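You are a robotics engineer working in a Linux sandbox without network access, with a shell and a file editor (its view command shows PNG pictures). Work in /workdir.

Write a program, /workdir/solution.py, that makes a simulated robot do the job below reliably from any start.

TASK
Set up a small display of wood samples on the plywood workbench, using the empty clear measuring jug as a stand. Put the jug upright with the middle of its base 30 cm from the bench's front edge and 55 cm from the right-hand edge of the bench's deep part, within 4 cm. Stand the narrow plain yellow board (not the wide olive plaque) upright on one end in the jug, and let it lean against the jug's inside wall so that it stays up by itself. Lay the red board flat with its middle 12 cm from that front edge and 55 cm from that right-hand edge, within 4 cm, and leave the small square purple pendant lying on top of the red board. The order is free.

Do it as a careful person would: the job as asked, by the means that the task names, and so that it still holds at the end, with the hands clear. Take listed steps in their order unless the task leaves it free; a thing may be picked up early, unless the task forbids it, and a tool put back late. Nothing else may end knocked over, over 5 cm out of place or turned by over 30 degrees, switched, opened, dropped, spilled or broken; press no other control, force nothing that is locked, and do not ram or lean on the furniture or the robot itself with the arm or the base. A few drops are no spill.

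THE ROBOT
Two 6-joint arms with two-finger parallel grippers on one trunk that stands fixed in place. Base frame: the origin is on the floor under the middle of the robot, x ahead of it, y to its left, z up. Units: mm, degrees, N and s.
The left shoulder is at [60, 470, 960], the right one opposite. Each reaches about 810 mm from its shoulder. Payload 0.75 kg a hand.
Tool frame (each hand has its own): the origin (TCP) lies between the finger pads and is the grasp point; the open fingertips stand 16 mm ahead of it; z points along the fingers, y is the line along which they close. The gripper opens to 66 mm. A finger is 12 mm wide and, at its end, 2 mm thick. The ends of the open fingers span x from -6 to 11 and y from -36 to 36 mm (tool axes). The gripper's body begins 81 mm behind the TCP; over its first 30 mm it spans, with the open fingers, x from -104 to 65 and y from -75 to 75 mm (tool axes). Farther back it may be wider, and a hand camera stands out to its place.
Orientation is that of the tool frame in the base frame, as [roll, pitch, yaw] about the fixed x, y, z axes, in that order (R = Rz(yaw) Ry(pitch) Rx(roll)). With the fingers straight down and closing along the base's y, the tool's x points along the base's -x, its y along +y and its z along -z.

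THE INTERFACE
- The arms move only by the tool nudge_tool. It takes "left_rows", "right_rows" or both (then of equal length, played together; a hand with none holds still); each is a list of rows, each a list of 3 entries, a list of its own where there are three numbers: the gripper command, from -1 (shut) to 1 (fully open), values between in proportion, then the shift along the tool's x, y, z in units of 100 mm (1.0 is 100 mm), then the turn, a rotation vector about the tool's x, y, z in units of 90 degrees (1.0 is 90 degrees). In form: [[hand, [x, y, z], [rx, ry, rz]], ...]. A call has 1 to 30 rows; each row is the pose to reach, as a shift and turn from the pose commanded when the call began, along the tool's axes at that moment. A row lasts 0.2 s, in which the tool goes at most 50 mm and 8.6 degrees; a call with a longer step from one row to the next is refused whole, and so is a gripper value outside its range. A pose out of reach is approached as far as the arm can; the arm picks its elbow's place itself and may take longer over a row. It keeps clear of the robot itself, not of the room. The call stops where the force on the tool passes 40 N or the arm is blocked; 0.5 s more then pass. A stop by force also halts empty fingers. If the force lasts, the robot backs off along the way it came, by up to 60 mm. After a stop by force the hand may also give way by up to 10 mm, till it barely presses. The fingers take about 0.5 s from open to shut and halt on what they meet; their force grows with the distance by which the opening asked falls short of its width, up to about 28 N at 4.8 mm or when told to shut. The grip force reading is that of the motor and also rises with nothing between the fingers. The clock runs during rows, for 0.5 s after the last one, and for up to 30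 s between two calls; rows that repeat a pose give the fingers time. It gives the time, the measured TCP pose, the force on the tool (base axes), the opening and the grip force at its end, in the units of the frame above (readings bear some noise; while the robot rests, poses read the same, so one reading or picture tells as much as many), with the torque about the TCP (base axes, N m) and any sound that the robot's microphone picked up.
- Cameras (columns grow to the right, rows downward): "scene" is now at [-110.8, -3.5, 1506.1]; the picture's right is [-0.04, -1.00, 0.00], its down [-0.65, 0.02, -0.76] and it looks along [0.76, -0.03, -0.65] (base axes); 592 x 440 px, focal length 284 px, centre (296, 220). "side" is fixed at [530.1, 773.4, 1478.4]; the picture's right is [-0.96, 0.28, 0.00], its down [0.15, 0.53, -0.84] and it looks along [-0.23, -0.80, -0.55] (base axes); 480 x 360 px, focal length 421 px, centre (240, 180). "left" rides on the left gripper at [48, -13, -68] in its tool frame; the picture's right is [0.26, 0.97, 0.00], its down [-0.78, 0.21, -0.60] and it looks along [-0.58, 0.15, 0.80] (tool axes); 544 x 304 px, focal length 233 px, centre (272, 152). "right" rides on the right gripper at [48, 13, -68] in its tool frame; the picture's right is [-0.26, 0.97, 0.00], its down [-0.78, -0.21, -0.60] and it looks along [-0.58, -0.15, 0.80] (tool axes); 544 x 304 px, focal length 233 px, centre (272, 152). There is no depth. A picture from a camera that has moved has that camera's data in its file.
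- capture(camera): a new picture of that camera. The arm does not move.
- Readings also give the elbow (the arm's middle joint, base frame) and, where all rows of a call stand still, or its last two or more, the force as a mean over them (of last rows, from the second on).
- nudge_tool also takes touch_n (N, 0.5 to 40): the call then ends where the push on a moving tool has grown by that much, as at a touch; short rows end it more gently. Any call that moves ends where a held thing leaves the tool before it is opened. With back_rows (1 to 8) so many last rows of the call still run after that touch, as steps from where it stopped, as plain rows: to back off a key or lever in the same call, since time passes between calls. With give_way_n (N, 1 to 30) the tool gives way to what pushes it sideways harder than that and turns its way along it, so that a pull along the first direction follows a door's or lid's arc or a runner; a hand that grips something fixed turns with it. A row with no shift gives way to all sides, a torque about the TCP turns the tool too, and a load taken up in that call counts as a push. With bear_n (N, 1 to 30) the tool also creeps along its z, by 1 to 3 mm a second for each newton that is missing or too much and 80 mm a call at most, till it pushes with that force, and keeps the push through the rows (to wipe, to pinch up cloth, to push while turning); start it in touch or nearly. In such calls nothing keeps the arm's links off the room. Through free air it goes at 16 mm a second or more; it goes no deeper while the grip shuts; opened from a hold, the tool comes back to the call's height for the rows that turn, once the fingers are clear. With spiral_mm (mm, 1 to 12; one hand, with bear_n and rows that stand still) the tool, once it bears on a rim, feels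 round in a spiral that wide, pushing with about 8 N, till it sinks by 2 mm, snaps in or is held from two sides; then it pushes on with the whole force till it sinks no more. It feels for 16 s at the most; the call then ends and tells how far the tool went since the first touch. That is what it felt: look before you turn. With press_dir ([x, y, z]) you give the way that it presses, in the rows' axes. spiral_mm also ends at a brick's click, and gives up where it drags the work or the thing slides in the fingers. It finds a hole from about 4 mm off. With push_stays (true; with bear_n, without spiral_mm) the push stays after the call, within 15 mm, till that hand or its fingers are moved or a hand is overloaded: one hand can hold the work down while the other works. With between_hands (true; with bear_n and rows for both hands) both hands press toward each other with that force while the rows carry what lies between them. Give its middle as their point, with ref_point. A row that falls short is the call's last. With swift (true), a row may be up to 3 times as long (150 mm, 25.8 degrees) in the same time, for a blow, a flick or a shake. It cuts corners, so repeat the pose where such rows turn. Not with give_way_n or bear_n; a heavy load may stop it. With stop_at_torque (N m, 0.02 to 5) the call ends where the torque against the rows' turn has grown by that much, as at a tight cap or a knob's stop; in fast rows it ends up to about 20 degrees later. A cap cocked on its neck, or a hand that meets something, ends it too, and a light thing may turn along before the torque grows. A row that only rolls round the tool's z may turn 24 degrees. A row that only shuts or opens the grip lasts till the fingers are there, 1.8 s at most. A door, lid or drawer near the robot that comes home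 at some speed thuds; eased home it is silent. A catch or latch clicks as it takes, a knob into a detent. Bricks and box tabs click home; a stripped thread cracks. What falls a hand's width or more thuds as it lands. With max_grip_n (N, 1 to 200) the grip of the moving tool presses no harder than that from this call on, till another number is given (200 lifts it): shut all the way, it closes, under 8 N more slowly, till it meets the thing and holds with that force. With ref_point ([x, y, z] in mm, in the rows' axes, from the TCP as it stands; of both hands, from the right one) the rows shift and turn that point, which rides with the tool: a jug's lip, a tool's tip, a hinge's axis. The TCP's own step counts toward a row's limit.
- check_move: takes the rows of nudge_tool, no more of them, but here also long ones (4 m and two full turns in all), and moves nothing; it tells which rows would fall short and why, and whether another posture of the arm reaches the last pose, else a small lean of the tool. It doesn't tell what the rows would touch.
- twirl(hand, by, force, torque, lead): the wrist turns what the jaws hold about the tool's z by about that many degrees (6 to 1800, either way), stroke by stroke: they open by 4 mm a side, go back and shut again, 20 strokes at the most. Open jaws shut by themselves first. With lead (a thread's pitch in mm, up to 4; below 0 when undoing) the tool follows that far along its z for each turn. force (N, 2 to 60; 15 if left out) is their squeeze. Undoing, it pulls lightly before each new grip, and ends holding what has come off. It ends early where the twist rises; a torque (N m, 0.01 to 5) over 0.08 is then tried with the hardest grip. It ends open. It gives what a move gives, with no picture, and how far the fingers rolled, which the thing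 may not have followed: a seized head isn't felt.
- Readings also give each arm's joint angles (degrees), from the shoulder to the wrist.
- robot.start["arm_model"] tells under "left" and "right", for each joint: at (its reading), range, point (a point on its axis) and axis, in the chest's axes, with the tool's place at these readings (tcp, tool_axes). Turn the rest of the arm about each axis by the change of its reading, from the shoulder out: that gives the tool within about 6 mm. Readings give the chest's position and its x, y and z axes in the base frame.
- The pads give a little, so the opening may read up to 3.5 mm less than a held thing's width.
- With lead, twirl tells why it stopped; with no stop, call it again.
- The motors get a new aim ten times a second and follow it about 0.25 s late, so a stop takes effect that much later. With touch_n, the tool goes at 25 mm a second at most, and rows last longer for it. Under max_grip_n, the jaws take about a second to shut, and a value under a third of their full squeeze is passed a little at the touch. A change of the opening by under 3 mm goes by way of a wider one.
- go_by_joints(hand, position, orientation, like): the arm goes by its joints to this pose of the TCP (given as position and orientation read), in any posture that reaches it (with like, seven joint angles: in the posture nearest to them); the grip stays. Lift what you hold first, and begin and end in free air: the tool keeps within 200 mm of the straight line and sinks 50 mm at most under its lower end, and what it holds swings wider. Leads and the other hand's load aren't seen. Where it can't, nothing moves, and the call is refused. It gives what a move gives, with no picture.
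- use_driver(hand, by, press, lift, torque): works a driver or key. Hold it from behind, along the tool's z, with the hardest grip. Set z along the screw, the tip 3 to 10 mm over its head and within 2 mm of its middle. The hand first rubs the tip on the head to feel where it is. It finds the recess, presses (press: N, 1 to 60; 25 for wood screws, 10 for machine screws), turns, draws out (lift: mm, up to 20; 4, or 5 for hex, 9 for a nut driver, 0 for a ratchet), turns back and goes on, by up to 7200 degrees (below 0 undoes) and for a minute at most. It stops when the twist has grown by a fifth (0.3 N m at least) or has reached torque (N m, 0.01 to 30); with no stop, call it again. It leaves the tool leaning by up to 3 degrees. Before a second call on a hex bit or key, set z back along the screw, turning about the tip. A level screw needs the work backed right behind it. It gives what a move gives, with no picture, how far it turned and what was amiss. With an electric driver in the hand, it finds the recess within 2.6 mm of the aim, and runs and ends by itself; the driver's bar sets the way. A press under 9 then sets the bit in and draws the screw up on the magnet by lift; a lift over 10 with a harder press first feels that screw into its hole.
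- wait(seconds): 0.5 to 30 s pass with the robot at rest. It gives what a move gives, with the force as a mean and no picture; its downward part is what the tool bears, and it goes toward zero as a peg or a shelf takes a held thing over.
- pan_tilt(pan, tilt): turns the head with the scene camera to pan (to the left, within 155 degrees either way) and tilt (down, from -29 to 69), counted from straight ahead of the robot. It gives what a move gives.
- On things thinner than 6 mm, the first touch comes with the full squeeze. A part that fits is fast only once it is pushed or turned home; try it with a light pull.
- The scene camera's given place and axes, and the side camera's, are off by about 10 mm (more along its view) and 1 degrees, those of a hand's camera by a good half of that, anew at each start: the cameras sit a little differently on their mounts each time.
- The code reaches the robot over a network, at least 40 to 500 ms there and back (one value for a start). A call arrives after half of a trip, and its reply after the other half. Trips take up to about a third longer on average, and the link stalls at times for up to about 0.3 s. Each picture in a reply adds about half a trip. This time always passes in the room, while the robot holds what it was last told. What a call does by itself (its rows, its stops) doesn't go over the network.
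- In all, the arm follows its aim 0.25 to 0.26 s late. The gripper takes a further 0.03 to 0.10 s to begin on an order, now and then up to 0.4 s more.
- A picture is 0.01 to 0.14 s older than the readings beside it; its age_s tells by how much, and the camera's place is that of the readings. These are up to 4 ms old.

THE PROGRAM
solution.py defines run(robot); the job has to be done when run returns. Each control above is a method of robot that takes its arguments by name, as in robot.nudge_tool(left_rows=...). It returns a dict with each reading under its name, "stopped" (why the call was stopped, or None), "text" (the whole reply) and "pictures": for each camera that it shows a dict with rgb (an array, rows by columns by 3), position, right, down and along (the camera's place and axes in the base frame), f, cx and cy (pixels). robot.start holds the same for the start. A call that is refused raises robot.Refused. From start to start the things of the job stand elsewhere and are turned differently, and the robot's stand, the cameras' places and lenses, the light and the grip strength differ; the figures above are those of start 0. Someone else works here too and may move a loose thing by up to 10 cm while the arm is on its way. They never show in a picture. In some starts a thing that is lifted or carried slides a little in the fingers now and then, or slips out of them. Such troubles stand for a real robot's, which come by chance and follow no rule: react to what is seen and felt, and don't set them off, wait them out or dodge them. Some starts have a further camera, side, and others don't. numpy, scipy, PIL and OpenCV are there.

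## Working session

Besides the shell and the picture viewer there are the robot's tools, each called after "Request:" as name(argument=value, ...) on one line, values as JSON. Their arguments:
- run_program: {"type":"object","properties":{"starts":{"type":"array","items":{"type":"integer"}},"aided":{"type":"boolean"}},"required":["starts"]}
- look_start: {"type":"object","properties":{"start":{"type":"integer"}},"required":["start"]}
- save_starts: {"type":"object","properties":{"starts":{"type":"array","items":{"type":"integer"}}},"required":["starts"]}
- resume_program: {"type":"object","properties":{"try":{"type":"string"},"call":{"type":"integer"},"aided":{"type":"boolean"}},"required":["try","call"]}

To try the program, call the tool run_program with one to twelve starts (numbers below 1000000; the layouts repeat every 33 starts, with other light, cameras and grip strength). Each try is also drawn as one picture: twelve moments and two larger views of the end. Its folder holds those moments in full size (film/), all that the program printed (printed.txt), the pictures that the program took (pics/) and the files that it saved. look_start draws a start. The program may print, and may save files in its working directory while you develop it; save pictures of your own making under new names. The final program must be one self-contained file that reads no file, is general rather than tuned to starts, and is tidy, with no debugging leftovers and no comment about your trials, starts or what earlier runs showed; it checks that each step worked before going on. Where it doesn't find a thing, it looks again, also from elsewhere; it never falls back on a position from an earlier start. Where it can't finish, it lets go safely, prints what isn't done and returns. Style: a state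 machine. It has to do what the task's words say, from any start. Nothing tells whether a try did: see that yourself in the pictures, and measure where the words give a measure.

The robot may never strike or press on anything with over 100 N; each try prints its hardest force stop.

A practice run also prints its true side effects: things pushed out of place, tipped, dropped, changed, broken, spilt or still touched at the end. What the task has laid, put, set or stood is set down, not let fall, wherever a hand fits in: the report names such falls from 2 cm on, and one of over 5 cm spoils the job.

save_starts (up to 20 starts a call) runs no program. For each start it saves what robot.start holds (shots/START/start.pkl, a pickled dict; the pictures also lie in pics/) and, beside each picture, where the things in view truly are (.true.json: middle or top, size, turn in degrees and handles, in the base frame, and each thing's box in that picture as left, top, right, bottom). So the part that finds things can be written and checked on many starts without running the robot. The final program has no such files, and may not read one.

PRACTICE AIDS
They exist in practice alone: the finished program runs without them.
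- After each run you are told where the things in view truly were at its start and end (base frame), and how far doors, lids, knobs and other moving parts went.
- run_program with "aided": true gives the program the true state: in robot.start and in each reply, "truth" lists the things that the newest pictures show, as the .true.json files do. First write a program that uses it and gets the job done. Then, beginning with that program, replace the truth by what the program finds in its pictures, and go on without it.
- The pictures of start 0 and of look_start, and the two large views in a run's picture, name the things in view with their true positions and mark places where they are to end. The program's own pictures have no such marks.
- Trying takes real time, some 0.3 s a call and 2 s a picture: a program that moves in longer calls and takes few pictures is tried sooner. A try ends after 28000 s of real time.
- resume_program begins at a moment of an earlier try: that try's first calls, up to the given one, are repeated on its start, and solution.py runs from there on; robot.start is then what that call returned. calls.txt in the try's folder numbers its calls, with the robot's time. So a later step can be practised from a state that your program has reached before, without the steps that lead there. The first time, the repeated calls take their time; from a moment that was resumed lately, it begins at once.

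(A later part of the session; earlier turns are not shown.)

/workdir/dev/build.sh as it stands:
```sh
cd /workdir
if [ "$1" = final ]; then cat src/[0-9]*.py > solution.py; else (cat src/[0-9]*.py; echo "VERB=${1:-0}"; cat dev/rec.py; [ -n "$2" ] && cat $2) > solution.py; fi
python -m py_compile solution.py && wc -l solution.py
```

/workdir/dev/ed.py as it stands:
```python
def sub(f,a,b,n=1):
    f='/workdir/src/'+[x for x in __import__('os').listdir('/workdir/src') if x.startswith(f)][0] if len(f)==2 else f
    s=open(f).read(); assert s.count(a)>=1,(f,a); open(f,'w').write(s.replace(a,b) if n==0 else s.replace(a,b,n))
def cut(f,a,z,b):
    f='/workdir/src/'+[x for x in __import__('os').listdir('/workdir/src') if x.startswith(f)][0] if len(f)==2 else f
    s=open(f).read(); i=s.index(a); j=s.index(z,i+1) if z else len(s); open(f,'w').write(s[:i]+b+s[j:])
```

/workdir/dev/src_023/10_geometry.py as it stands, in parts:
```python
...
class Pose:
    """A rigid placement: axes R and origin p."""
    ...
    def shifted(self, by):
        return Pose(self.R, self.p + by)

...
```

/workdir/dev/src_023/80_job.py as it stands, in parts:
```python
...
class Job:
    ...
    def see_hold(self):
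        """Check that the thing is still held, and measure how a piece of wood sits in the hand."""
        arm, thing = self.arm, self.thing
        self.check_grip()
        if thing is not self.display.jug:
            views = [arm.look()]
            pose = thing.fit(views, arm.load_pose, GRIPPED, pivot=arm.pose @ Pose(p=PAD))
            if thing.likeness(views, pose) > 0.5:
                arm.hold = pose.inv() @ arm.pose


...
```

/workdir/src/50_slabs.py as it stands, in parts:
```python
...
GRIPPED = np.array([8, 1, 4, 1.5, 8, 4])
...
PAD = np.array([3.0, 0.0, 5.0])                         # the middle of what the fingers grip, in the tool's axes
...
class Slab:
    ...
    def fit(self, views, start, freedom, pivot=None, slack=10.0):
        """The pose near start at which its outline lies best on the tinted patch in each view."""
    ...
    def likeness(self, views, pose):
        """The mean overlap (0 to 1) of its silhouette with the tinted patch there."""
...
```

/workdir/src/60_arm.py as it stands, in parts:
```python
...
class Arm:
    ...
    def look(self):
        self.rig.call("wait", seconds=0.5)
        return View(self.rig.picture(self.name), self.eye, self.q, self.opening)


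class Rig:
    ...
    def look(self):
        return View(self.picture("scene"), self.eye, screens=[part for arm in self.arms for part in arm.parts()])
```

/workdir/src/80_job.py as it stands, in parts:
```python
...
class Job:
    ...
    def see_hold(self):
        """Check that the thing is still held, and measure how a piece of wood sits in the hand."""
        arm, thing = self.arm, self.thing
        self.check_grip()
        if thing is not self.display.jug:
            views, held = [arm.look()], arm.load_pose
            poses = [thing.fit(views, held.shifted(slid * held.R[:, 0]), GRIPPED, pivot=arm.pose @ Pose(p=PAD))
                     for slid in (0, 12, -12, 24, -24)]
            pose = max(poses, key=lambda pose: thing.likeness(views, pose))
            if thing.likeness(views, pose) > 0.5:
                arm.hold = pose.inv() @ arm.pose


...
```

Request:
run_program(starts=[42,46,44,34], aided=true)

```text
start 42: the program ran to its end; ended at 734 s after 353 calls; force stops 0; side effects: none; picture: runs/024_start42/film.png
truly, at the start (base frame, mm): measuring jug middle [480.0, 56.0, 962.0], turned -90.0 degrees; workbench top [590.0, 62.0, 900.0], turned -90.0 degrees; yellow hardwood offcut middle [345.0, -131.0, 909.0], turned -103.0 degrees; red hardwood offcut middle [448.0, -359.0, 908.0], turned 61.0 degrees; purple pendant blank middle [374.0, 147.0, 904.0], turned -116.0 degrees; blue six-sided coaster middle [565.0, 430.0, 905.0], turned -75.0 degrees; round amber coaster middle [555.0, 635.0, 905.0], turned -20.0 degrees
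truly, at the end (base frame, mm): measuring jug middle [532.0, -54.0, 962.0], turned -91.0 degrees; workbench top [590.0, 62.0, 900.0], turned -90.0 degrees; yellow hardwood offcut middle [544.0, -40.0, 980.0], turned 175.0 degrees; red hardwood offcut middle [356.0, -36.0, 908.0], turned 91.0 degrees; purple pendant blank middle [352.0, -36.0, 920.0], turned -119.0 degrees; blue six-sided coaster middle [565.0, 430.0, 905.0], turned -75.0 degrees; round amber coaster middle [555.0, 635.0, 905.0], turned -20.0 degrees
truly, parts that move: blue scale tare button slides from 0 (shut) to 2 (open) mm: -0 at the start, -0 to -0 on the way, -0 at the end; pink scale power button slides from 0 (shut) to 2 (open) mm: -0 at the start, -0 to -0 on the way, -0 at the end
 yaw 55 TRUE [515.0, -360.0, 908.0] yaw 58.0 tilt 0
[264 t566] grip 
[266 t570] lift 
   hold 269 0.99 w 55.0 [ 2.4  0.4 -0.2] [ 0.9 -0.5  0.3] est [508, -364, 933] yaw 56 TRUE [514.0, -360.0, 933.0] yaw 58.0 tilt 0
   track yellow board 270 head 0.87 shift 14 vis 1.00 [559, -47, 971] yaw 176 up [-0.98, -0.13, 0.17] TRUE [544.0, -40.0, 980.0] yaw 175.0 tilt 78
[270 t574] carry 
   hold 274 0.99 w 55.0 [ 2.1  0.3 -0.2] [ 1.3 -0.6  0.4] est [345, -39, 932] yaw 90 TRUE [348.0, -36.0, 932.0] yaw 92.0 tilt 1
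[275 t588] lower 
[277 t592] touch_down 
   down 285 [ 0.4 -1.5  0.4] [1.1, 2.1, 6.0]
[285 t599] release 
[290 t615] take_stock 
[291 t615] choose red board
   examine 295 right 0.95 [347, -40, 908] yaw 89 TRUE [350.0, -37.0, 908.0] yaw 92.0 tilt 0
[297 t630] take_stock 
   track yellow board 298 head 0.87 shift 15 vis 1.00 [559, -47, 970] yaw 175 up [-0.98, -0.13, 0.17] TRUE [544.0, -40.0, 980.0] yaw 175.0 tilt 78
[298 t630] choose pendant
   examine 302 left 0.94 [376, 144, 904] yaw 18 TRUE [374.0, 147.0, 904.0] yaw -116.0 tilt 0
  302 pen l [0, 5, 14] -> [347, -40, 920]
   confirm 306 0.96 shift 1.8 [377, 143, 904] yaw 18 TRUE [374.0, 147.0, 904.0] yaw -116.0 tilt 0
   confirm 311 0.96 shift 0.5 [377, 142, 904] yaw 19 TRUE [374.0, 147.0, 904.0] yaw -116.0 tilt 0
[314 t661] grip 
[317 t666] lift 
   hold 320 0.98 w 36.5 [-0.7  0.1  1.1] [-0.6  2.3 -0.2] est [379, 142, 921] yaw 18 up [0.01, 0.04, 1.0] TRUE [376.0, 147.0, 919.0] yaw -116.0 tilt 0
   track yellow board 321 head 0.87 shift 14 vis 1.00 [559, -47, 970] yaw 175 up [-0.97, -0.15, 0.19] TRUE [544.0, -40.0, 980.0] yaw 175.0 tilt 78
[321 t668] carry 
   hold 324 0.94 w 36.5 [-1.4  0.2  2.9] [-0.8  4.3 -0.7] est [346, -39, 938] yaw 14 TRUE [345.0, -35.0, 935.0] yaw -119.0 tilt 3
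[325 t677] lower 
[331 t684] touch_down 
   down 339 [ 1.2 -1.3  1.6] [0.9, -2.3, 10.7]
[339 t691] release 
[345 t708] take_stock 
   track yellow board 346 head 0.87 shift 15 vis 1.00 [559, -47, 970] yaw 175 up [-0.98, -0.13, 0.17] TRUE [544.0, -40.0, 980.0] yaw 175.0 tilt 78
[346 t708] choose pendant
   examine 350 right 0.85 [352, -41, 920] yaw 16 TRUE [352.0, -36.0, 920.0] yaw -119.0 tilt 0
[352 t733] take_stock 
   track yellow board 353 head 0.86 shift 14 vis 1.00 [559, -47, 970] yaw 175 up [-0.97, -0.14, 0.19] TRUE [544.0, -40.0, 980.0] yaw 175.0 tilt 78
The display is set up.
END calls 353 t 733.2 setbacks 1 cpu 96
    [532, -47, 900] yaw -94 | [547, -47, 978] yaw 174 | [347, -40, 908] yaw 89 | [352, -41, 920] yaw 16

start 46: the program ran to its end; ended at 780 s after 332 calls; force stops 0; side effects: none; picture: runs/024_start46/film.png
truly, at the start (base frame, mm): measuring jug middle [480.0, 156.0, 962.0], turned -90.0 degrees; workbench top [590.0, 163.0, 900.0], turned -90.0 degrees; yellow hardwood offcut middle [336.0, -93.0, 909.0], turned -109.0 degrees; red hardwood offcut middle [479.0, -295.0, 908.0], turned 81.0 degrees; purple pendant blank middle [346.0, 315.0, 904.0], turned -1.0 degrees; blue six-sided coaster middle [565.0, 530.0, 905.0], turned -75.0 degrees; round amber coaster middle [555.0, 735.0, 905.0], turned -20.0 degrees
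truly, at the end (base frame, mm): measuring jug middle [535.0, 54.0, 962.0], turned -55.0 degrees; workbench top [590.0, 163.0, 900.0], turned -90.0 degrees; yellow hardwood offcut middle [510.0, 63.0, 980.0], turned 68.0 degrees; red hardwood offcut middle [351.0, 61.0, 908.0], turned 81.0 degrees; purple pendant blank middle [348.0, 63.0, 920.0], turned -30.0 degrees; blue six-sided coaster middle [565.0, 530.0, 905.0], turned -75.0 degrees; round amber coaster middle [555.0, 735.0, 905.0], turned -20.0 degrees
truly, parts that move: pink scale power button slides from 0 (shut) to 2 (open) mm: -0 at the start, -0 to -0 on the way, -0 at the end; blue scale tare button slides from 0 (shut) to 2 (open) mm: -0 at the start, -0 to -0 on the way, -0 at the end
5] TRUE [510.0, 66.0, 1011.0] yaw 12.0 tilt 103
[207 t514] touch_down 
   down 217 [-0.8  2.8 -1.6] [1.0, 0.9, 4.0]
[217 t525] release 
[222 t544] take_stock 
[223 t544] choose yellow board
   examine 227 left 0.78 [515, 65, 977] yaw 64 up [-0.99, -0.13, -0.02] TRUE [510.0, 63.0, 980.0] yaw 68.0 tilt 90
[229 t564] take_stock 
[230 t564] choose red board
   examine 234 right 0.95 [485, -289, 908] yaw 80 TRUE [479.0, -295.0, 908.0] yaw 81.0 tilt 0
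  234 red r [-23, -4, 10] -> [353, 66, 908]
   confirm 238 0.92 shift 0.5 [486, -289, 908] yaw 79 TRUE [479.0, -295.0, 908.0] yaw 81.0 tilt 0
   confirm 245 0.92 shift 1.5 [486, -288, 908] yaw 79 TRUE [479.0, -295.0, 908.0] yaw 81.0 tilt 0
[246 t600] grip 
[252 t608] lift 
   hold 255 0.99 w 53.6 [ 5.6  0.2 -2. ] [-0.4 -1.   0. ] est [483, -290, 928] yaw 79 TRUE [477.0, -295.0, 932.0] yaw 80.0 tilt 0
[256 t612] carry 
   hold 260 0.98 w 53.0 [ 2.3  0.3 -4.3] [-0.1  0.8 -0.3] est [351, 70, 932] yaw 80 TRUE [350.0, 67.0, 934.0] yaw 81.0 tilt 3
[261 t624] lower 
[264 t629] touch_down 
   down 272 [-1.  -1.3 -1.2] [4.3, 5.1, 5.2]
[272 t637] release 
[277 t654] take_stock 
[278 t654] choose red board
   examine 282 left 0.95 [353, 66, 908] yaw 81 TRUE [351.0, 61.0, 908.0] yaw 81.0 tilt 0
[284 t671] take_stock 
[285 t671] choose pendant
   examine 289 left 0.94 [347, 318, 904] yaw 46 TRUE [346.0, 315.0, 904.0] yaw -1.0 tilt 0
  289 pen l [-3, 0, 14] -> [353, 66, 920]
   confirm 293 0.96 shift 0.7 [347, 319, 904] yaw 45 TRUE [346.0, 315.0, 904.0] yaw -1.0 tilt 0
   confirm 298 0.97 shift 0.8 [347, 318, 904] yaw 45 TRUE [346.0, 315.0, 904.0] yaw -1.0 tilt 0
[299 t703] grip 
[302 t709] lift 
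   hold 305 0.98 w 36.4 [-0.6  0.1 -0.1] [ 0.3 -1.   0.3] est [349, 317, 920] yaw 45 TRUE [347.0, 314.0, 920.0] yaw -1.0 tilt 0
   track yellow board 306 head 0.81 shift 15 vis 1.00 [529, 68, 971] yaw 71 up [-0.99, -0.13, 0.01] TRUE [510.0, 63.0, 980.0] yaw 68.0 tilt 90
[306 t712] carry 
   hold 309 0.96 w 36.4 [-0.3  0.2 -2.5] [ 0.4 -1.9 -0.2] est [352, 65, 935] yaw 14 TRUE [347.0, 61.0, 936.0] yaw -31.0 tilt 1
[310 t722] lower 
[313 t727] touch_down 
   down 318 [-0.7 -0.2 -0.6] [3.5, -4.0, 7.7]
[318 t732] release 
[324 t749] take_stock 
[325 t749] choose pendant
   examine 329 right 0.82 [351, 65, 920] yaw 17 TRUE [348.0, 63.0, 920.0] yaw -30.0 tilt 0
[331 t779] take_stock 
The display is set up.
END calls 332 t 779.0 setbacks 1 cpu 89
    [531, 71, 900] yaw -51 | [515, 65, 977] yaw 64 | [353, 66, 908] yaw 81 | [351, 65, 920] yaw 17

start 44: the program ran to its end; ended at 612 s after 300 calls; force stops 0; side effects: none; picture: runs/024_start44/film.png
truly, at the start (base frame, mm): measuring jug middle [480.0, 156.0, 962.0], turned -90.0 degrees; workbench top [590.0, 163.0, 900.0], turned -90.0 degrees; yellow hardwood offcut middle [328.0, -79.0, 909.0], turned 48.0 degrees; red hardwood offcut middle [448.0, -259.0, 908.0], turned -172.0 degrees; purple pendant blank middle [355.0, 222.0, 904.0], turned 56.0 degrees; blue six-sided coaster middle [565.0, 530.0, 905.0], turned -75.0 degrees; round amber coaster middle [555.0, 735.0, 905.0], turned -20.0 degrees
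truly, at the end (base frame, mm): measuring jug middle [542.0, 49.0, 962.0], turned -59.0 degrees; workbench top [590.0, 163.0, 900.0], turned -90.0 degrees; yellow hardwood offcut middle [525.0, 50.0, 979.0], turned 88.0 degrees; red hardwood offcut middle [339.0, 67.0, 908.0], turned -109.0 degrees; purple pendant blank middle [339.0, 67.0, 920.0], turned 45.0 degrees; blue six-sided coaster middle [565.0, 530.0, 905.0], turned -75.0 degrees; round amber coaster middle [555.0, 735.0, 905.0], turned -20.0 degrees
truly, parts that move: blue scale tare button slides from 0 (shut) to 2 (open) mm: -0 at the start, -0 to -0 on the way, -0 at the end; pink scale power button slides from 0 (shut) to 2 (open) mm: -0 at the start, -0 to -0 on the way, -0 at the end
5.0] yaw 33.0 tilt 104
   hold 173 0.89 w 49.8 [ 2.1  0.8 -3.2] [1.7 0.7 1. ] est [528, 56, 1005] yaw 34 up [-0.97, -0.06, -0.22] TRUE [519.0, 56.0, 1006.0] yaw 33.0 tilt 104
[174 t397] touch_down 
   down 181 [ 1.3 -1.2  0. ] [0.7, 2.1, 5.0]
[181 t403] release 
[186 t421] take_stock 
[187 t421] choose yellow board
   examine 191 left 0.79 [535, 46, 979] yaw 84 up [-0.99, -0.14, -0.02] TRUE [525.0, 50.0, 979.0] yaw 88.0 tilt 90
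[193 t436] take_stock 
[194 t436] choose red board
   examine 198 right 0.96 [452, -265, 907] yaw -173 TRUE [448.0, -259.0, 908.0] yaw -172.0 tilt 0
  198 red r [14, -2, 13] -> [356, 62, 907]
   confirm 201 0.96 shift 1.4 [451, -264, 907] yaw -174 TRUE [448.0, -259.0, 908.0] yaw -172.0 tilt 0
   confirm 205 0.93 shift 0.4 [451, -264, 907] yaw -174 TRUE [448.0, -259.0, 908.0] yaw -172.0 tilt 0
[209 t458] grip 
[211 t461] lift 
   hold 214 0.97 w 56.8 [ 4.9  0.4 -2.9] [ 0.8 -0.2  0.7] est [456, -266, 930] yaw -173 TRUE [449.0, -261.0, 932.0] yaw -172.0 tilt 0
[215 t464] carry 
   hold 218 1.00 w 56.2 [ 1.5  0.4 -2.8] [ 0.3 -2.1 -0.3] est [354, 59, 930] yaw -111 TRUE [346.0, 62.0, 931.0] yaw -110.0 tilt 2
[219 t473] lower 
[223 t478] touch_down 
   down 236 [-1.5  1.8  0.4] [1.4, 1.9, 3.9]
[236 t489] release 
[241 t503] take_stock 
[242 t503] choose red board
   examine 246 left 0.96 [355, 64, 907] yaw -110 TRUE [347.0, 67.0, 908.0] yaw -108.0 tilt 0
[248 t518] take_stock 
[249 t518] choose pendant
   examine 253 left 0.95 [362, 221, 903] yaw 11 TRUE [355.0, 222.0, 904.0] yaw 56.0 tilt 0
  253 pen l [0, 3, 14] -> [355, 64, 919]
   confirm 257 0.98 shift 0.9 [363, 221, 903] yaw 11 TRUE [355.0, 222.0, 904.0] yaw 56.0 tilt 0
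   confirm 263 0.97 shift 0.6 [363, 221, 903] yaw 11 TRUE [355.0, 222.0, 904.0] yaw 56.0 tilt 0
[266 t550] grip 
[268 t558] lift 
   hold 271 0.94 w 36.3 [-1.  -0.3 -0.1] [0.1 0.2 0.1] est [363, 220, 920] yaw 10 TRUE [356.0, 222.0, 921.0] yaw 55.0 tilt 0
[272 t560] carry 
   hold 275 0.86 w 36.3 [-1.9  0.4  1.8] [ 0.3  1.1 -0.6] est [355, 64, 937] yaw -0 TRUE [347.0, 65.0, 938.0] yaw 45.0 tilt 1
[276 t567] lower 
[281 t572] touch_down 
   down 286 [-0.3  1.5  0.8] [-3.1, 4.5, 4.1]
[286 t576] release 
[292 t593] take_stock 
[293 t593] choose pendant
   examine 297 left 0.84 [346, 67, 919] yaw 1 TRUE [339.0, 67.0, 920.0] yaw 45.0 tilt 0
[299 t611] take_stock 
The display is set up.
END calls 300 t 611.2 setbacks 0 cpu 65
    [541, 60, 899] yaw -60 | [535, 46, 979] yaw 84 | [355, 64, 907] yaw -110 | [346, 67, 919] yaw 1

start 34: the program ran to its end; ended at 839 s after 345 calls; force stops 0; side effects: none; picture: runs/024_start34/film.png
truly, at the start (base frame, mm): measuring jug middle [480.0, 156.0, 962.0], turned -90.0 degrees; workbench top [590.0, 163.0, 900.0], turned -90.0 degrees; yellow hardwood offcut middle [350.0, -115.0, 909.0], turned -179.0 degrees; red hardwood offcut middle [566.0, -252.0, 908.0], turned 47.0 degrees; purple pendant blank middle [382.0, 263.0, 904.0], turned 164.0 degrees; blue six-sided coaster middle [565.0, 530.0, 905.0], turned -75.0 degrees; round amber coaster middle [555.0, 735.0, 905.0], turned -20.0 degrees
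truly, at the end (base frame, mm): measuring jug middle [539.0, 57.0, 962.0], turned -55.0 degrees; workbench top [590.0, 163.0, 900.0], turned -90.0 degrees; yellow hardwood offcut middle [516.0, 64.0, 979.0], turned 65.0 degrees; red hardwood offcut middle [353.0, 63.0, 908.0], turned 82.0 degrees; purple pendant blank middle [351.0, 66.0, 920.0], turned 135.0 degrees; blue six-sided coaster middle [565.0, 530.0, 905.0], turned -75.0 degrees; round amber coaster middle [555.0, 735.0, 905.0], turned -20.0 degrees
truly, parts that move: pink scale power button slides from 0 (shut) to 2 (open) mm: -0 at the start, -0 to -0 on the way, -0 at the end; blue scale tare button slides from 0 (shut) to 2 (open) mm: -0 at the start, -0 to -0 on the way, -0 at the end
E [513.0, 68.0, 1067.0] yaw 7.0 tilt 101
   hold 218 0.86 w 50.3 [ 3.7 -0.  -4. ] [1.3 0.3 0.5] est [519, 66, 1008] yaw 14 up [-0.97, -0.05, -0.22] TRUE [514.0, 68.0, 1008.0] yaw 12.0 tilt 103
[219 t556] touch_down 
   down 227 [ 0.2  1.4 -0.2] [-4.5, 10.0, 2.3]
[227 t566] release 
[232 t580] take_stock 
[233 t580] choose yellow board
   examine 237 right 0.82 [518, 62, 979] yaw 61 up [-0.98, -0.18, -0.0] TRUE [516.0, 64.0, 979.0] yaw 65.0 tilt 90
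[239 t605] take_stock 
[240 t605] choose red board
   examine 244 right 0.96 [565, -252, 908] yaw 45 TRUE [566.0, -252.0, 908.0] yaw 47.0 tilt 0
  244 red r [-23, -4, 10] -> [351, 62, 908]
   confirm 248 0.94 shift 0.3 [565, -252, 908] yaw 45 TRUE [566.0, -252.0, 908.0] yaw 47.0 tilt 0
   confirm 255 0.95 shift 0.5 [565, -252, 908] yaw 45 TRUE [566.0, -252.0, 908.0] yaw 47.0 tilt 0
[258 t645] grip 
[260 t649] lift 
   hold 263 0.99 w 53.5 [ 1.1  0.4 -0.5] [ 0.4 -0.4 -0.2] est [563, -251, 931] yaw 46 TRUE [565.0, -251.0, 932.0] yaw 48.0 tilt 0
[264 t653] carry 
   hold 269 0.99 w 53.5 [ 1.8  0.4 -0.2] [ 0.5 -0.8 -0.2] est [348, 61, 931] yaw 80 TRUE [350.0, 62.0, 931.0] yaw 82.0 tilt 1
[270 t671] lower 
[276 t680] touch_down 
   down 283 [ 0.8  0.2 -0.3] [5.8, 7.8, 8.6]
[283 t688] release 
[288 t707] take_stock 
[289 t707] choose red board
   examine 293 right 0.97 [352, 63, 908] yaw 80 TRUE [353.0, 63.0, 908.0] yaw 82.0 tilt 0
[295 t727] take_stock 
[296 t727] choose pendant
   examine 300 left 0.90 [384, 262, 904] yaw 28 TRUE [382.0, 263.0, 904.0] yaw 164.0 tilt 0
  300 pen l [0, 3, 14] -> [352, 63, 920]
   confirm 304 0.93 shift 1.6 [385, 261, 904] yaw 28 TRUE [382.0, 263.0, 904.0] yaw 164.0 tilt 0
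   confirm 311 0.90 shift 0.2 [385, 261, 904] yaw 29 TRUE [382.0, 263.0, 904.0] yaw 164.0 tilt 0
[313 t763] grip 
[316 t769] lift 
   hold 319 0.86 w 36.3 [ 1.1 -0.2 -0.6] [0.4 1.1 0.2] est [387, 260, 920] yaw 29 TRUE [384.0, 262.0, 921.0] yaw 164.0 tilt 0
[320 t772] carry 
   hold 323 0.77 w 36.3 [ 1.3 -0.1 -0.3] [0.6 0.6 0.7] est [348, 62, 935] yaw 0 TRUE [347.0, 64.0, 936.0] yaw 135.0 tilt 1
[324 t782] lower 
[326 t786] touch_down 
   down 331 [ 0.4  1.5 -0.3] [1.7, -1.5, 5.7]
[331 t792] release 
[337 t810] take_stock 
[338 t810] choose pendant
   examine 342 right 0.84 [351, 64, 920] yaw 1 TRUE [351.0, 66.0, 920.0] yaw 135.0 tilt 0
[344 t838] take_stock 
The display is set up.
END calls 345 t 838.0 setbacks 0 cpu 102
    [532, 67, 900] yaw -46 | [518, 62, 979] yaw 61 | [352, 63, 908] yaw 80 | [351, 64, 920] yaw 1
```

```bash
cd /workdir; for s in 42 46 44 34; do echo == $s; grep -nE "STOP|SOUND|recover|: the |: some|watch" runs/024_start$s/printed.txt | cut -c1-200; grep -E "^   hold" runs/024_start$s/printed.txt | cut -c1-170; done
```

```text
== 42
65:approach: the red board is no longer where it was
66:[241 t521] recover red board
70:   watch: moved 246 ['red board']
   hold 108 1.23 w 19.2 [ 2.1 -0.3 -0.6] [0.1 0.3 0. ] est [482, 64, 920] yaw -89 TRUE [481.0, 68.0, 921.0] yaw -89.0 tilt 1
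   hold 110 0.87 w 18.9 [ 2.1 -0.3 -0.6] [0.1 0.3 0. ] est [525, -43, 920] yaw -90 TRUE [529.0, -43.0, 918.0] yaw -90.0 tilt 5
   hold 155 0.99 w 53.7 [ 3.7  0.5 -2.4] [ 1.  -0.2  0.5] est [343, -133, 932] yaw -104 TRUE [344.0, -130.0, 933.0] yaw -103.0 tilt 0
   hold 159 0.94 w 53.7 [ 3.8  0.6 -2.6] [ 1.1 -0.2  0.4] est [296, -211, 934] yaw -90 TRUE [298.0, -208.0, 936.0] yaw -89.0 tilt 1
   hold 195 0.99 w 50.2 [ 2.6  0.3 -0.6] [ 0.7 -0.1  1.2] est [293, -209, 932] yaw -89 TRUE [295.0, -206.0, 934.0] yaw -88.0 tilt 0
   hold 200 0.99 w 50.0 [ 2.5  0.3 -2. ] [-0.5  2.8 -0.2] est [547, -40, 1120] yaw -170 up [-0.98, -0.06, 0.19] TRUE [545.0, -34.0, 1118.0] yaw -169.0 tilt 81
   hold 207 0.99 w 50.0 [ 2.3  0.3 -1.5] [-0.7  3.8 -0.3] est [545, -39, 1069] yaw -165 up [-0.98, -0.05, 0.2] TRUE [542.0, -33.0, 1069.0] yaw -162.0 tilt 80
   hold 212 0.99 w 50.0 [ 0.8  0.7 -0.2] [2.4 5.6 0.8] est [545, -40, 1006] yaw -163 up [-0.98, -0.06, 0.19] TRUE [542.0, -34.0, 1007.0] yaw -160.0 tilt 78
   hold 269 0.99 w 55.0 [ 2.4  0.4 -0.2] [ 0.9 -0.5  0.3] est [508, -364, 933] yaw 56 TRUE [514.0, -360.0, 933.0] yaw 58.0 tilt 0
   hold 274 0.99 w 55.0 [ 2.1  0.3 -0.2] [ 1.3 -0.6  0.4] est [345, -39, 932] yaw 90 TRUE [348.0, -36.0, 932.0] yaw 92.0 tilt 1
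   hold 320 0.98 w 36.5 [-0.7  0.1  1.1] [-0.6  2.3 -0.2] est [379, 142, 921] yaw 18 up [0.01, 0.04, 1.0] TRUE [376.0, 147.0, 919.0] yaw -116.0 tilt 0
   hold 324 0.94 w 36.5 [-1.4  0.2  2.9] [-0.8  4.3 -0.7] est [346, -39, 938] yaw 14 TRUE [345.0, -35.0, 935.0] yaw -119.0 tilt 3
== 46
31:   STOP 153 stopped in row 6 (left hand): the held thing left the tool; the commanded pose is now the measured one [54.6, 39.5, 0.0, 54.3, 16.5, 72.8, -56.7]
32:lift: the left arm stopped in row 6 (left hand): the held thing left the tool; the commanded pose is now the measured one
33:[154 t398] recover yellow board
   hold 101 0.92 w 5.3 [-0.9  0.1  1.7] [-0.1  0.2  0. ] est [481, 175, 920] yaw -89 TRUE [479.0, 175.0, 922.0] yaw -84.0 tilt 1
   hold 103 0.87 w 5.3 [-0.9  0.1  1.7] [-0.1  0.2  0. ] est [532, 69, 926] yaw -60 TRUE [525.0, 67.0, 928.0] yaw -55.0 tilt 2
   hold 186 0.86 w 50.1 [ 1.8 -0.1 -2.5] [0.6 0.5 0.8] est [340, -88, 930] yaw -109 TRUE [334.0, -90.0, 933.0] yaw -109.0 tilt 0
   hold 192 0.98 w 50.1 [ 2.6 -0.2 -4.3] [0.5 0.2 1.1] est [518, 70, 1118] yaw 12 up [-0.97, -0.04, -0.22] TRUE [510.0, 66.0, 1120.0] yaw 10.0 tilt 103
   hold 201 0.96 w 50.1 [ 2.7 -0.2 -4.3] [0.9 0.2 0.9] est [516, 71, 1066] yaw 15 up [-0.97, -0.06, -0.22] TRUE [509.0, 67.0, 1069.0] yaw 14.0 tilt 104
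   hold 206 0.93 w 50.1 [ 2.8 -0.3 -3.2] [ 0.6 -1.3  0.9] est [518, 70, 1010] yaw 12 up [-0.97, -0.05, -0.25] TRUE [510.0, 66.0, 1011.0] yaw 12.0 tilt 103
   hold 255 0.99 w 53.6 [ 5.6  0.2 -2. ] [-0.4 -1.   0. ] est [483, -290, 928] yaw 79 TRUE [477.0, -295.0, 932.0] yaw 80.0 tilt 0
   hold 260 0.98 w 53.0 [ 2.3  0.3 -4.3] [-0.1  0.8 -0.3] est [351, 70, 932] yaw 80 TRUE [350.0, 67.0, 934.0] yaw 81.0 tilt 3
   hold 305 0.98 w 36.4 [-0.6  0.1 -0.1] [ 0.3 -1.   0.3] est [349, 317, 920] yaw 45 TRUE [347.0, 314.0, 920.0] yaw -1.0 tilt 0
   hold 309 0.96 w 36.4 [-0.3  0.2 -2.5] [ 0.4 -1.9 -0.2] est [352, 65, 935] yaw 14 TRUE [347.0, 61.0, 936.0] yaw -31.0 tilt 1
== 44
   hold 102 0.77 w 5.6 [ 0.9 -0.6 -1. ] [0.1 0.1 0.3] est [487, 169, 923] yaw -90 TRUE [480.0, 173.0, 926.0] yaw -87.0 tilt 2
   hold 104 0.89 w 4.4 [ 0.9 -0.6 -1. ] [0.1 0.1 0.3] est [535, 62, 926] yaw -60 TRUE [530.0, 62.0, 930.0] yaw -58.0 tilt 6
   hold 154 0.93 w 49.9 [ 2.1  0.4 -2.1] [1.4 0.7 0.7] est [335, -79, 935] yaw 48 TRUE [328.0, -78.0, 936.0] yaw 48.0 tilt 0
   hold 160 0.99 w 49.8 [ 2.2  0.8 -3.6] [1.6 0.7 1. ] est [530, 58, 1117] yaw 32 up [-0.98, -0.05, -0.22] TRUE [519.0, 59.0, 1118.0] yaw 32.0 tilt 103
   hold 166 0.99 w 49.8 [ 2.1  0.9 -3.5] [1.5 0.7 1.1] est [527, 56, 1065] yaw 34 up [-0.97, -0.05, -0.23] TRUE [518.0, 55.0, 1065.0] yaw 33.0 tilt 104
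   hold 173 0.89 w 49.8 [ 2.1  0.8 -3.2] [1.7 0.7 1. ] est [528, 56, 1005] yaw 34 up [-0.97, -0.06, -0.22] TRUE [519.0, 56.0, 1006.0] yaw 33.0 tilt 104
   hold 214 0.97 w 56.8 [ 4.9  0.4 -2.9] [ 0.8 -0.2  0.7] est [456, -266, 930] yaw -173 TRUE [449.0, -261.0, 932.0] yaw -172.0 tilt 0
   hold 218 1.00 w 56.2 [ 1.5  0.4 -2.8] [ 0.3 -2.1 -0.3] est [354, 59, 930] yaw -111 TRUE [346.0, 62.0, 931.0] yaw -110.0 tilt 2
   hold 271 0.94 w 36.3 [-1.  -0.3 -0.1] [0.1 0.2 0.1] est [363, 220, 920] yaw 10 TRUE [356.0, 222.0, 921.0] yaw 55.0 tilt 0
   hold 275 0.86 w 36.3 [-1.9  0.4  1.8] [ 0.3  1.1 -0.6] est [355, 64, 937] yaw -0 TRUE [347.0, 65.0, 938.0] yaw 45.0 tilt 1
== 34
   hold 100 1.02 w 5.7 [-0.5 -0.7 -0.1] [ 0.  -0.4 -0.4] est [480, 169, 923] yaw -90 TRUE [479.0, 175.0, 925.0] yaw -85.0 tilt 1
   hold 102 0.83 w 5.3 [-0.5 -0.7 -0.1] [ 0.  -0.4 -0.4] est [529, 62, 925] yaw -60 TRUE [526.0, 67.0, 927.0] yaw -55.0 tilt 2
   hold 147 0.99 w 53.3 [ 1.5  0.6 -0.6] [ 1.1 -0.2  0. ] est [350, -118, 933] yaw -179 TRUE [350.0, -116.0, 935.0] yaw -179.0 tilt 0
   hold 152 0.99 w 53.3 [ 1.7  0.7 -0.4] [ 1.6 -0.5  0.1] est [299, -108, 935] yaw -89 TRUE [298.0, -107.0, 936.0] yaw -89.0 tilt 1
   hold 194 0.99 w 50.3 [ 2.8 -0.5 -2.2] [-0.8  1.  -0.2] est [300, -109, 928] yaw -89 TRUE [299.0, -108.0, 931.0] yaw -89.0 tilt 1
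   hold 200 0.96 w 50.3 [ 2.8  0.3 -3.1] [ 0.9  2.2 -0.6] est [520, 68, 1124] yaw 14 up [-0.97, -0.05, -0.24] TRUE [514.0, 69.0, 1123.0] yaw 10.0 tilt 102
   hold 213 0.96 w 50.3 [ 3.4  0.  -3.7] [1.2 0.7 0.2] est [518, 66, 1068] yaw 10 up [-0.98, -0.03, -0.2] TRUE [513.0, 68.0, 1067.0] yaw 7.0 tilt 101
   hold 218 0.86 w 50.3 [ 3.7 -0.  -4. ] [1.3 0.3 0.5] est [519, 66, 1008] yaw 14 up [-0.97, -0.05, -0.22] TRUE [514.0, 68.0, 1008.0] yaw 12.0 tilt 103
   hold 263 0.99 w 53.5 [ 1.1  0.4 -0.5] [ 0.4 -0.4 -0.2] est [563, -251, 931] yaw 46 TRUE [565.0, -251.0, 932.0] yaw 48.0 tilt 0
   hold 269 0.99 w 53.5 [ 1.8  0.4 -0.2] [ 0.5 -0.8 -0.2] est [348, 61, 931] yaw 80 TRUE [350.0, 62.0, 931.0] yaw 82.0 tilt 1
   hold 319 0.86 w 36.3 [ 1.1 -0.2 -0.6] [0.4 1.1 0.2] est [387, 260, 920] yaw 29 TRUE [384.0, 262.0, 921.0] yaw 164.0 tilt 0
   hold 323 0.77 w 36.3 [ 1.3 -0.1 -0.3] [0.6 0.6 0.7] est [348, 62, 935] yaw 0 TRUE [347.0, 64.0, 936.0] yaw 135.0 tilt 1
```

```bash
cd /workdir; cp dev/src_023/*.py src/; cat > /tmp/e2.py <<'EOF'
exec(open('/workdir/dev/ed.py').read())
sub('80','''            views = [arm.look()]
            pose = thing.fit(views, arm.load_pose, GRIPPED, pivot=arm.pose @ Pose(p=PAD))
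            if thing.likeness(views, pose) > 0.5:
''','''            views, held = [arm.look()], arm.load_pose
            poses = [thing.fit(views, held.shifted(slid * held.R[:, 0]), GRIPPED, pivot=arm.pose @ Pose(p=PAD))
                     for slid in (0, 12, -12, 24, -24)]
            pose = max(poses, key=lambda pose: thing.likeness(views, pose))
            if thing.likeness(views, pose) > 0.5:
''')
EOF
python /tmp/e2.py; diff -r src dev/src_023; awk 'length>120{print FILENAME": "FNR}' src/*.py; bash dev/build.sh 0
```

```text
diff -r src/80_job.py dev/src_023/80_job.py
403,406c403,404
<             views, held = [arm.look()], arm.load_pose
<             poses = [thing.fit(views, held.shifted(slid * held.R[:, 0]), GRIPPED, pivot=arm.pose @ Pose(p=PAD))
<                      for slid in (0, 12, -12, 24, -24)]
<             pose = max(poses, key=lambda pose: thing.likeness(views, pose))
---
>             views = [arm.look()]
>             pose = thing.fit(views, arm.load_pose, GRIPPED, pivot=arm.pose @ Pose(p=PAD))
1920 solution.py
```

Request:
run_program(starts=[38,39,41,50,51,66,67,68], aided=true)

```text
start 38: the program ran to its end; ended at 694 s after 343 calls; force stops 0; side effects: none; picture: runs/025_start38/film.png
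truly, at the start (base frame, mm): measuring jug middle [480.0, 56.0, 962.0], turned -90.0 degrees; workbench top [590.0, 62.0, 900.0], turned -90.0 degrees; yellow hardwood offcut middle [377.0, -207.0, 909.0], turned 9.0 degrees; red hardwood offcut middle [540.0, -340.0, 908.0], turned -155.0 degrees; purple pendant blank middle [364.0, 247.0, 904.0], turned -148.0 degrees; blue six-sided coaster middle [565.0, 430.0, 905.0], turned -75.0 degrees; round amber coaster middle [555.0, 635.0, 905.0], turned -20.0 degrees
truly, at the end (base frame, mm): measuring jug middle [532.0, -51.0, 962.0], turned -91.0 degrees; workbench top [590.0, 62.0, 900.0], turned -90.0 degrees; yellow hardwood offcut middle [538.0, -47.0, 979.0], turned 129.0 degrees; red hardwood offcut middle [346.0, -37.0, 908.0], turned -88.0 degrees; purple pendant blank middle [351.0, -38.0, 920.0], turned 180.0 degrees; blue six-sided coaster middle [565.0, 430.0, 905.0], turned -75.0 degrees; round amber coaster middle [555.0, 635.0, 905.0], turned -20.0 degrees
truly, parts that move: blue scale tare button slides from 0 (shut) to 2 (open) mm: -0 at the start, -0 to -0 on the way, -0 at the end; pink scale power button slides from 0 (shut) to 2 (open) mm: -0 at the start, -0 to -0 on the way, -0 at the end
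  86 jug r [83, 0, 103] -> [531, -29, 899]
  132 yel r [-65, -2, 8] -> [530, -44, 982]
   confirm FAIL 136 0.00 [377, -202, 909] yaw 9 TRUE [364.0, -272.0, 909.0] yaw 13.0 tilt 0
approach: the yellow board is no longer where it was
[136 t326] recover yellow board
   track yellow board 142 head 0.92 shift 67 vis 1.00 [367, -268, 909] yaw 14 TRUE [364.0, -272.0, 909.0] yaw 13.0 tilt 0
   watch: moved 142 ['yellow board']
  146 yel r [-58, -2, 10] -> [530, -44, 982]
   track yellow board 201 head 0.86 shift 19 vis 1.00 [551, -41, 973] yaw 122 up [-0.99, -0.17, -0.03] TRUE [538.0, -47.0, 979.0] yaw 129.0 tilt 90
   watch: moved 201 ['yellow board']
  212 red r [-2, -2, 12] -> [351, -30, 907]
   STOP 227 stopped in row 8 (right hand): the held thing left the tool; the commanded pose is now the measured one [16.3, 20.7, 0.0, 70.5, -2.8, 78.0, -10.5]
carry: the right arm stopped in row 8 (right hand): the held thing left the tool; the commanded pose is now the measured one
[228 t482] recover red board
  238 red r [13, -2, 12] -> [351, -30, 907]
   hold 259 0.99 w 54.6 [-15.5   0.4  -1. ] [-0.  -5.1 -0.1] est [351, -44, 925] yaw -89 up [0.1, -0.01, 1.0] TRUE [347.0, -49.0, 927.0] yaw -88.0 tilt 5
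   hold 263 0.98 w 54.6 [-15.3   0.6  -1. ] [ 0.4 -5.2 -0.3] est [351, -31, 931] yaw -89 TRUE [348.0, -36.0, 932.0] yaw -88.0 tilt 0
  300 pen l [1, 0, 17] -> [349, -32, 919]
The display is set up.
END calls 343 t 693.4 setbacks 2 cpu 133
    [533, -31, 899] yaw -94 | [540, -40, 980] yaw 129 | [349, -32, 907] yaw -89 | [351, -33, 919] yaw 45

start 39: the program ran to its end; ended at 642 s after 317 calls; force stops 0; side effects: none; picture: runs/025_start39/film.png
truly, at the start (base frame, mm): measuring jug middle [480.0, 56.0, 962.0], turned -90.0 degrees; workbench top [590.0, 63.0, 900.0], turned -90.0 degrees; yellow hardwood offcut middle [319.0, -146.0, 909.0], turned -44.0 degrees; red hardwood offcut middle [518.0, -341.0, 908.0], turned 146.0 degrees; purple pendant blank middle [279.0, 209.0, 904.0], turned -69.0 degrees; blue six-sided coaster middle [565.0, 430.0, 905.0], turned -75.0 degrees; round amber coaster middle [555.0, 635.0, 905.0], turned -20.0 degrees
truly, at the end (base frame, mm): measuring jug middle [530.0, -50.0, 962.0], turned -91.0 degrees; workbench top [590.0, 63.0, 900.0], turned -90.0 degrees; yellow hardwood offcut middle [538.0, -45.0, 979.0], turned 132.0 degrees; red hardwood offcut middle [346.0, -36.0, 908.0], turned -98.0 degrees; purple pendant blank middle [348.0, -38.0, 920.0], turned -91.0 degrees; blue six-sided coaster middle [565.0, 430.0, 905.0], turned -75.0 degrees; round amber coaster middle [555.0, 635.0, 905.0], turned -20.0 degrees
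truly, parts that move: blue scale tare button slides from 0 (shut) to 2 (open) mm: -0 at the start, -0 to -0 on the way, -0 at the end; pink scale power button slides from 0 (shut) to 2 (open) mm: -0 at the start, -0 to -0 on the way, -0 at the end
  88 jug r [83, 0, 103] -> [531, -32, 900]
  140 yel r [-65, -2, 8] -> [527, -46, 983]
   confirm FAIL 143 0.18 [321, -142, 909] yaw -44 TRUE [371.0, -153.0, 909.0] yaw -46.0 tilt 0
approach: the yellow board is no longer where it was
[143 t336] recover yellow board
   track yellow board 149 head 0.90 shift 54 vis 1.00 [373, -150, 909] yaw -45 TRUE [371.0, -153.0, 909.0] yaw -46.0 tilt 0
   watch: moved 149 ['yellow board']
  153 yel r [-58, -2, 10] -> [530, -46, 983]
   track yellow board 208 head 0.89 shift 19 vis 1.00 [545, -41, 976] yaw 129 up [-0.98, -0.18, -0.02] TRUE [538.0, -45.0, 979.0] yaw 132.0 tilt 90
   watch: moved 208 ['yellow board']
  219 red r [-2, -2, 12] -> [351, -33, 908]
  269 pen l [0, -1, 17] -> [349, -33, 920]
The display is set up.
END calls 317 t 641.2 setbacks 1 cpu 142
    [530, -32, 900] yaw -93 | [538, -40, 981] yaw 130 | [349, -33, 908] yaw -99 | [347, -33, 920] yaw 44

start 41: the program ran to its end; ended at 667 s after 316 calls; force stops 0; side effects: none; picture: runs/025_start41/film.png
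truly, at the start (base frame, mm): measuring jug middle [530.0, 156.0, 962.0], turned -90.0 degrees; workbench top [640.0, 163.0, 900.0], turned -90.0 degrees; yellow hardwood offcut middle [481.0, -128.0, 909.0], turned 117.0 degrees; red hardwood offcut middle [564.0, -363.0, 908.0], turned -129.0 degrees; purple pendant blank middle [435.0, 345.0, 904.0], turned 141.0 degrees; blue six-sided coaster middle [615.0, 530.0, 905.0], turned -75.0 degrees
truly, at the end (base frame, mm): measuring jug middle [582.0, 47.0, 962.0], turned -70.0 degrees; workbench top [640.0, 163.0, 900.0], turned -90.0 degrees; yellow hardwood offcut middle [566.0, 50.0, 979.0], turned 92.0 degrees; red hardwood offcut middle [396.0, 63.0, 908.0], turned -108.0 degrees; purple pendant blank middle [397.0, 63.0, 920.0], turned 119.0 degrees; blue six-sided coaster middle [615.0, 530.0, 905.0], turned -75.0 degrees
truly, parts that move: blue scale tare button slides from 0 (shut) to 2 (open) mm: -0 at the start, -0 to -0 on the way, -0 at the end; pink scale power button slides from 0 (shut) to 2 (open) mm: -0 at the start, -0 to -0 on the way, -0 at the end
  83 jug l [3, -49, 116] -> [578, 66, 900]
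  128 yel r [-64, -2, 9] -> [564, 56, 983]
   hold 173 0.66 w 49.9 [ 1.5  0.8 -2.9] [ 0.3 -1.1  0.3] est [564, 56, 1006] yaw 44 up [-0.97, -0.05, -0.23] TRUE [562.0, 54.0, 1004.0] yaw 41.0 tilt 104
   examine 195 left 0.73 [569, 49, 978] yaw 90 up [-0.99, -0.17, -0.02] TRUE [566.0, 50.0, 979.0] yaw 92.0 tilt 90
  202 red r [20, -1, 9] -> [398, 66, 908]
   confirm FAIL 206 0.13 [567, -364, 908] yaw -130 TRUE [638.0, -338.0, 908.0] yaw -130.0 tilt 0
approach: the red board is no longer where it was
[206 t459] recover red board
   track red board 212 head 0.80 shift 80 vis 1.00 [642, -338, 908] yaw -133 TRUE [638.0, -338.0, 908.0] yaw -130.0 tilt 0
   watch: moved 212 ['red board']
  216 red r [15, -2, 13] -> [398, 66, 908]
  270 pen l [-4, 0, 14] -> [397, 64, 920]
The display is set up.
END calls 316 t 666.5 setbacks 1 cpu 152
    [576, 63, 900] yaw -70 | [569, 49, 978] yaw 90 | [397, 64, 908] yaw -110 | [396, 65, 920] yaw 74

start 50: the program ran to its end; ended at 733 s after 303 calls; force stops 0; side effects: none; picture: runs/025_start50/film.png
truly, at the start (base frame, mm): measuring jug middle [480.0, 56.0, 962.0], turned -90.0 degrees; workbench top [590.0, 63.0, 900.0], turned -90.0 degrees; yellow hardwood offcut middle [323.0, -244.0, 909.0], turned -7.0 degrees; red hardwood offcut middle [550.0, -418.0, 908.0], turned -117.0 degrees; purple pendant blank middle [450.0, 194.0, 904.0], turned 122.0 degrees; blue six-sided coaster middle [565.0, 430.0, 905.0], turned -75.0 degrees; round amber coaster middle [555.0, 635.0, 905.0], turned -20.0 degrees
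truly, at the end (base frame, mm): measuring jug middle [527.0, -52.0, 962.0], turned -90.0 degrees; workbench top [590.0, 63.0, 900.0], turned -90.0 degrees; yellow hardwood offcut middle [537.0, -38.0, 979.0], turned 179.0 degrees; red hardwood offcut middle [346.0, -37.0, 908.0], turned -88.0 degrees; purple pendant blank middle [348.0, -36.0, 920.0], turned 90.0 degrees; blue six-sided coaster middle [565.0, 430.0, 905.0], turned -75.0 degrees; round amber coaster middle [555.0, 635.0, 905.0], turned -20.0 degrees
truly, parts that move: blue scale tare button slides from 0 (shut) to 2 (open) mm: -0 at the start, -0 to -0 on the way, -0 at the end; pink scale power button slides from 0 (shut) to 2 (open) mm: -0 at the start, -0 to -0 on the way, -0 at the end
  86 jug r [83, 0, 103] -> [528, -36, 900]
  141 yel r [-58, -2, 10] -> [537, -30, 983]
  205 red r [-2, -2, 12] -> [348, -36, 908]
  253 pen l [0, -1, 17] -> [347, -36, 920]
The display is set up.
END calls 303 t 732.5 setbacks 0 cpu 170
    [526, -37, 900] yaw -90 | [538, -38, 977] yaw -179 | [347, -36, 908] yaw -90 | [346, -34, 920] yaw 44

start 51: the simulator could not run this start; take another

start 66: the simulator could not run this start; take another

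start 67: the program ran to its end; ended at 678 s after 342 calls; force stops 0; side effects: none; picture: runs/025_start67/film.png
truly, at the start (base frame, mm): measuring jug middle [480.0, 156.0, 962.0], turned -90.0 degrees; workbench top [590.0, 163.0, 900.0], turned -90.0 degrees; yellow hardwood offcut middle [350.0, -115.0, 909.0], turned -179.0 degrees; red hardwood offcut middle [566.0, -252.0, 908.0], turned 47.0 degrees; purple pendant blank middle [382.0, 263.0, 904.0], turned 164.0 degrees; blue six-sided coaster middle [565.0, 530.0, 905.0], turned -75.0 degrees; round amber coaster middle [555.0, 735.0, 905.0], turned -20.0 degrees
truly, at the end (base frame, mm): measuring jug middle [541.0, 57.0, 962.0], turned -56.0 degrees; workbench top [590.0, 163.0, 900.0], turned -90.0 degrees; yellow hardwood offcut middle [516.0, 66.0, 979.0], turned 62.0 degrees; red hardwood offcut middle [348.0, 64.0, 908.0], turned 81.0 degrees; purple pendant blank middle [343.0, 65.0, 920.0], turned 136.0 degrees; blue six-sided coaster middle [565.0, 530.0, 905.0], turned -75.0 degrees; round amber coaster middle [555.0, 735.0, 905.0], turned -20.0 degrees
truly, parts that move: blue scale tare button slides from 0 (shut) to 2 (open) mm: -0 at the start, -0 to -0 on the way, -0 at the end; pink scale power button slides from 0 (shut) to 2 (open) mm: -0 at the start, -0 to -0 on the way, -0 at the end
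  83 jug l [-9, -48, 116] -> [531, 61, 900]
   confirm 90 0.69 shift 0.2 [482, 167, 900] yaw -90 TRUE [480.0, 170.0, 900.0] yaw -90.0 tilt 0
  132 yel r [-3, -1, 8] -> [300, -107, 909]
  174 yel l [-65, -2, 8] -> [520, 68, 983]
  242 red r [-23, -4, 10] -> [351, 62, 908]
   track yellow board 260 head 0.82 shift 14 vis 1.00 [531, 65, 971] yaw 60 up [-0.99, -0.15, 0.02] TRUE [516.0, 66.0, 979.0] yaw 62.0 tilt 90
  295 pen l [0, 3, 14] -> [352, 63, 920]
The display is set up.
END calls 342 t 677.1 setbacks 0 cpu 134
    [534, 67, 900] yaw -53 | [519, 62, 977] yaw 55 | [352, 63, 908] yaw 80 | [344, 64, 920] yaw 1

start 68: the program ran to its end; ended at 711 s after 300 calls; force stops 0; side effects: none; picture: runs/025_start68/film.png
truly, at the start (base frame, mm): measuring jug middle [480.0, 156.0, 962.0], turned -90.0 degrees; workbench top [590.0, 163.0, 900.0], turned -90.0 degrees; yellow hardwood offcut middle [584.0, -124.0, 909.0], turned -12.0 degrees; red hardwood offcut middle [390.0, -259.0, 908.0], turned -31.0 degrees; purple pendant blank middle [401.0, 321.0, 904.0], turned -100.0 degrees; blue six-sided coaster middle [565.0, 530.0, 905.0], turned -75.0 degrees; round amber coaster middle [555.0, 735.0, 905.0], turned -20.0 degrees
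truly, at the end (base frame, mm): measuring jug middle [533.0, 56.0, 962.0], turned -54.0 degrees; workbench top [590.0, 163.0, 900.0], turned -90.0 degrees; yellow hardwood offcut middle [526.0, 53.0, 979.0], turned 125.0 degrees; red hardwood offcut middle [349.0, 64.0, 908.0], turned -98.0 degrees; purple pendant blank middle [351.0, 64.0, 920.0], turned -136.0 degrees; blue six-sided coaster middle [565.0, 530.0, 905.0], turned -75.0 degrees; round amber coaster middle [555.0, 735.0, 905.0], turned -20.0 degrees
truly, parts that move: blue scale tare button slides from 0 (shut) to 2 (open) mm: -0 at the start, -0 to -0 on the way, -0 at the end; pink scale power button slides from 0 (shut) to 2 (open) mm: -0 at the start, -0 to -0 on the way, -0 at the end
  83 jug l [-9, -48, 116] -> [533, 73, 899]
  131 yel r [-65, -2, 7] -> [521, 64, 982]
  200 red r [20, -1, 10] -> [353, 72, 907]
  254 pen l [0, 3, 14] -> [356, 70, 919]
The display is set up.
END calls 300 t 709.5 setbacks 0 cpu 127
    [528, 76, 899] yaw -55 | [532, 61, 979] yaw 121 | [356, 70, 907] yaw -99 | [356, 71, 919] yaw -1
```

```bash
cd /workdir; ls -d runs/025*; ls -la runs/025_start51 runs/025_start66 2>&1 | head -30; tail -3 runs/025_start51/calls.txt runs/025_start66/calls.txt 2>&1; df -h . | tail -1; free -m; du -sh runs
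```

```text
runs/025_start38
runs/025_start39
runs/025_start41
runs/025_start50
runs/025_start51
runs/025_start66
runs/025_start67
runs/025_start68
runs/025_start51:
total 140
drwxr-xr-x  4 agent agent   4096 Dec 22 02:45 .
drwxr-xr-x 90 agent agent   4096 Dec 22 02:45 ..
drwxr-xr-x  2 agent agent  20480 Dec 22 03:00 .link
drwxr-xr-x  2 agent agent   4096 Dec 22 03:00 pics
-rw-r--r--  1 agent agent    378 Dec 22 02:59 printed.txt
-rw-r--r--  1 agent agent 101186 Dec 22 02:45 solution.py

runs/025_start66:
total 140
drwxr-xr-x  4 agent agent   4096 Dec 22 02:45 .
drwxr-xr-x 90 agent agent   4096 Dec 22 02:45 ..
drwxr-xr-x  2 agent agent  20480 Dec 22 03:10 .link
drwxr-xr-x  2 agent agent   4096 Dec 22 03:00 pics
-rw-r--r--  1 agent agent    219 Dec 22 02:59 printed.txt
-rw-r--r--  1 agent agent 101186 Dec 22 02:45 solution.py
tail: option used in invalid context -- 3
/dev/vda        252G  5.9G   76G   8% /
               total        used        free      shared  buff/cache   available
Mem:            3987         359        3522          13         349        3627
Swap:              0           0           0
4.3G	runs
```

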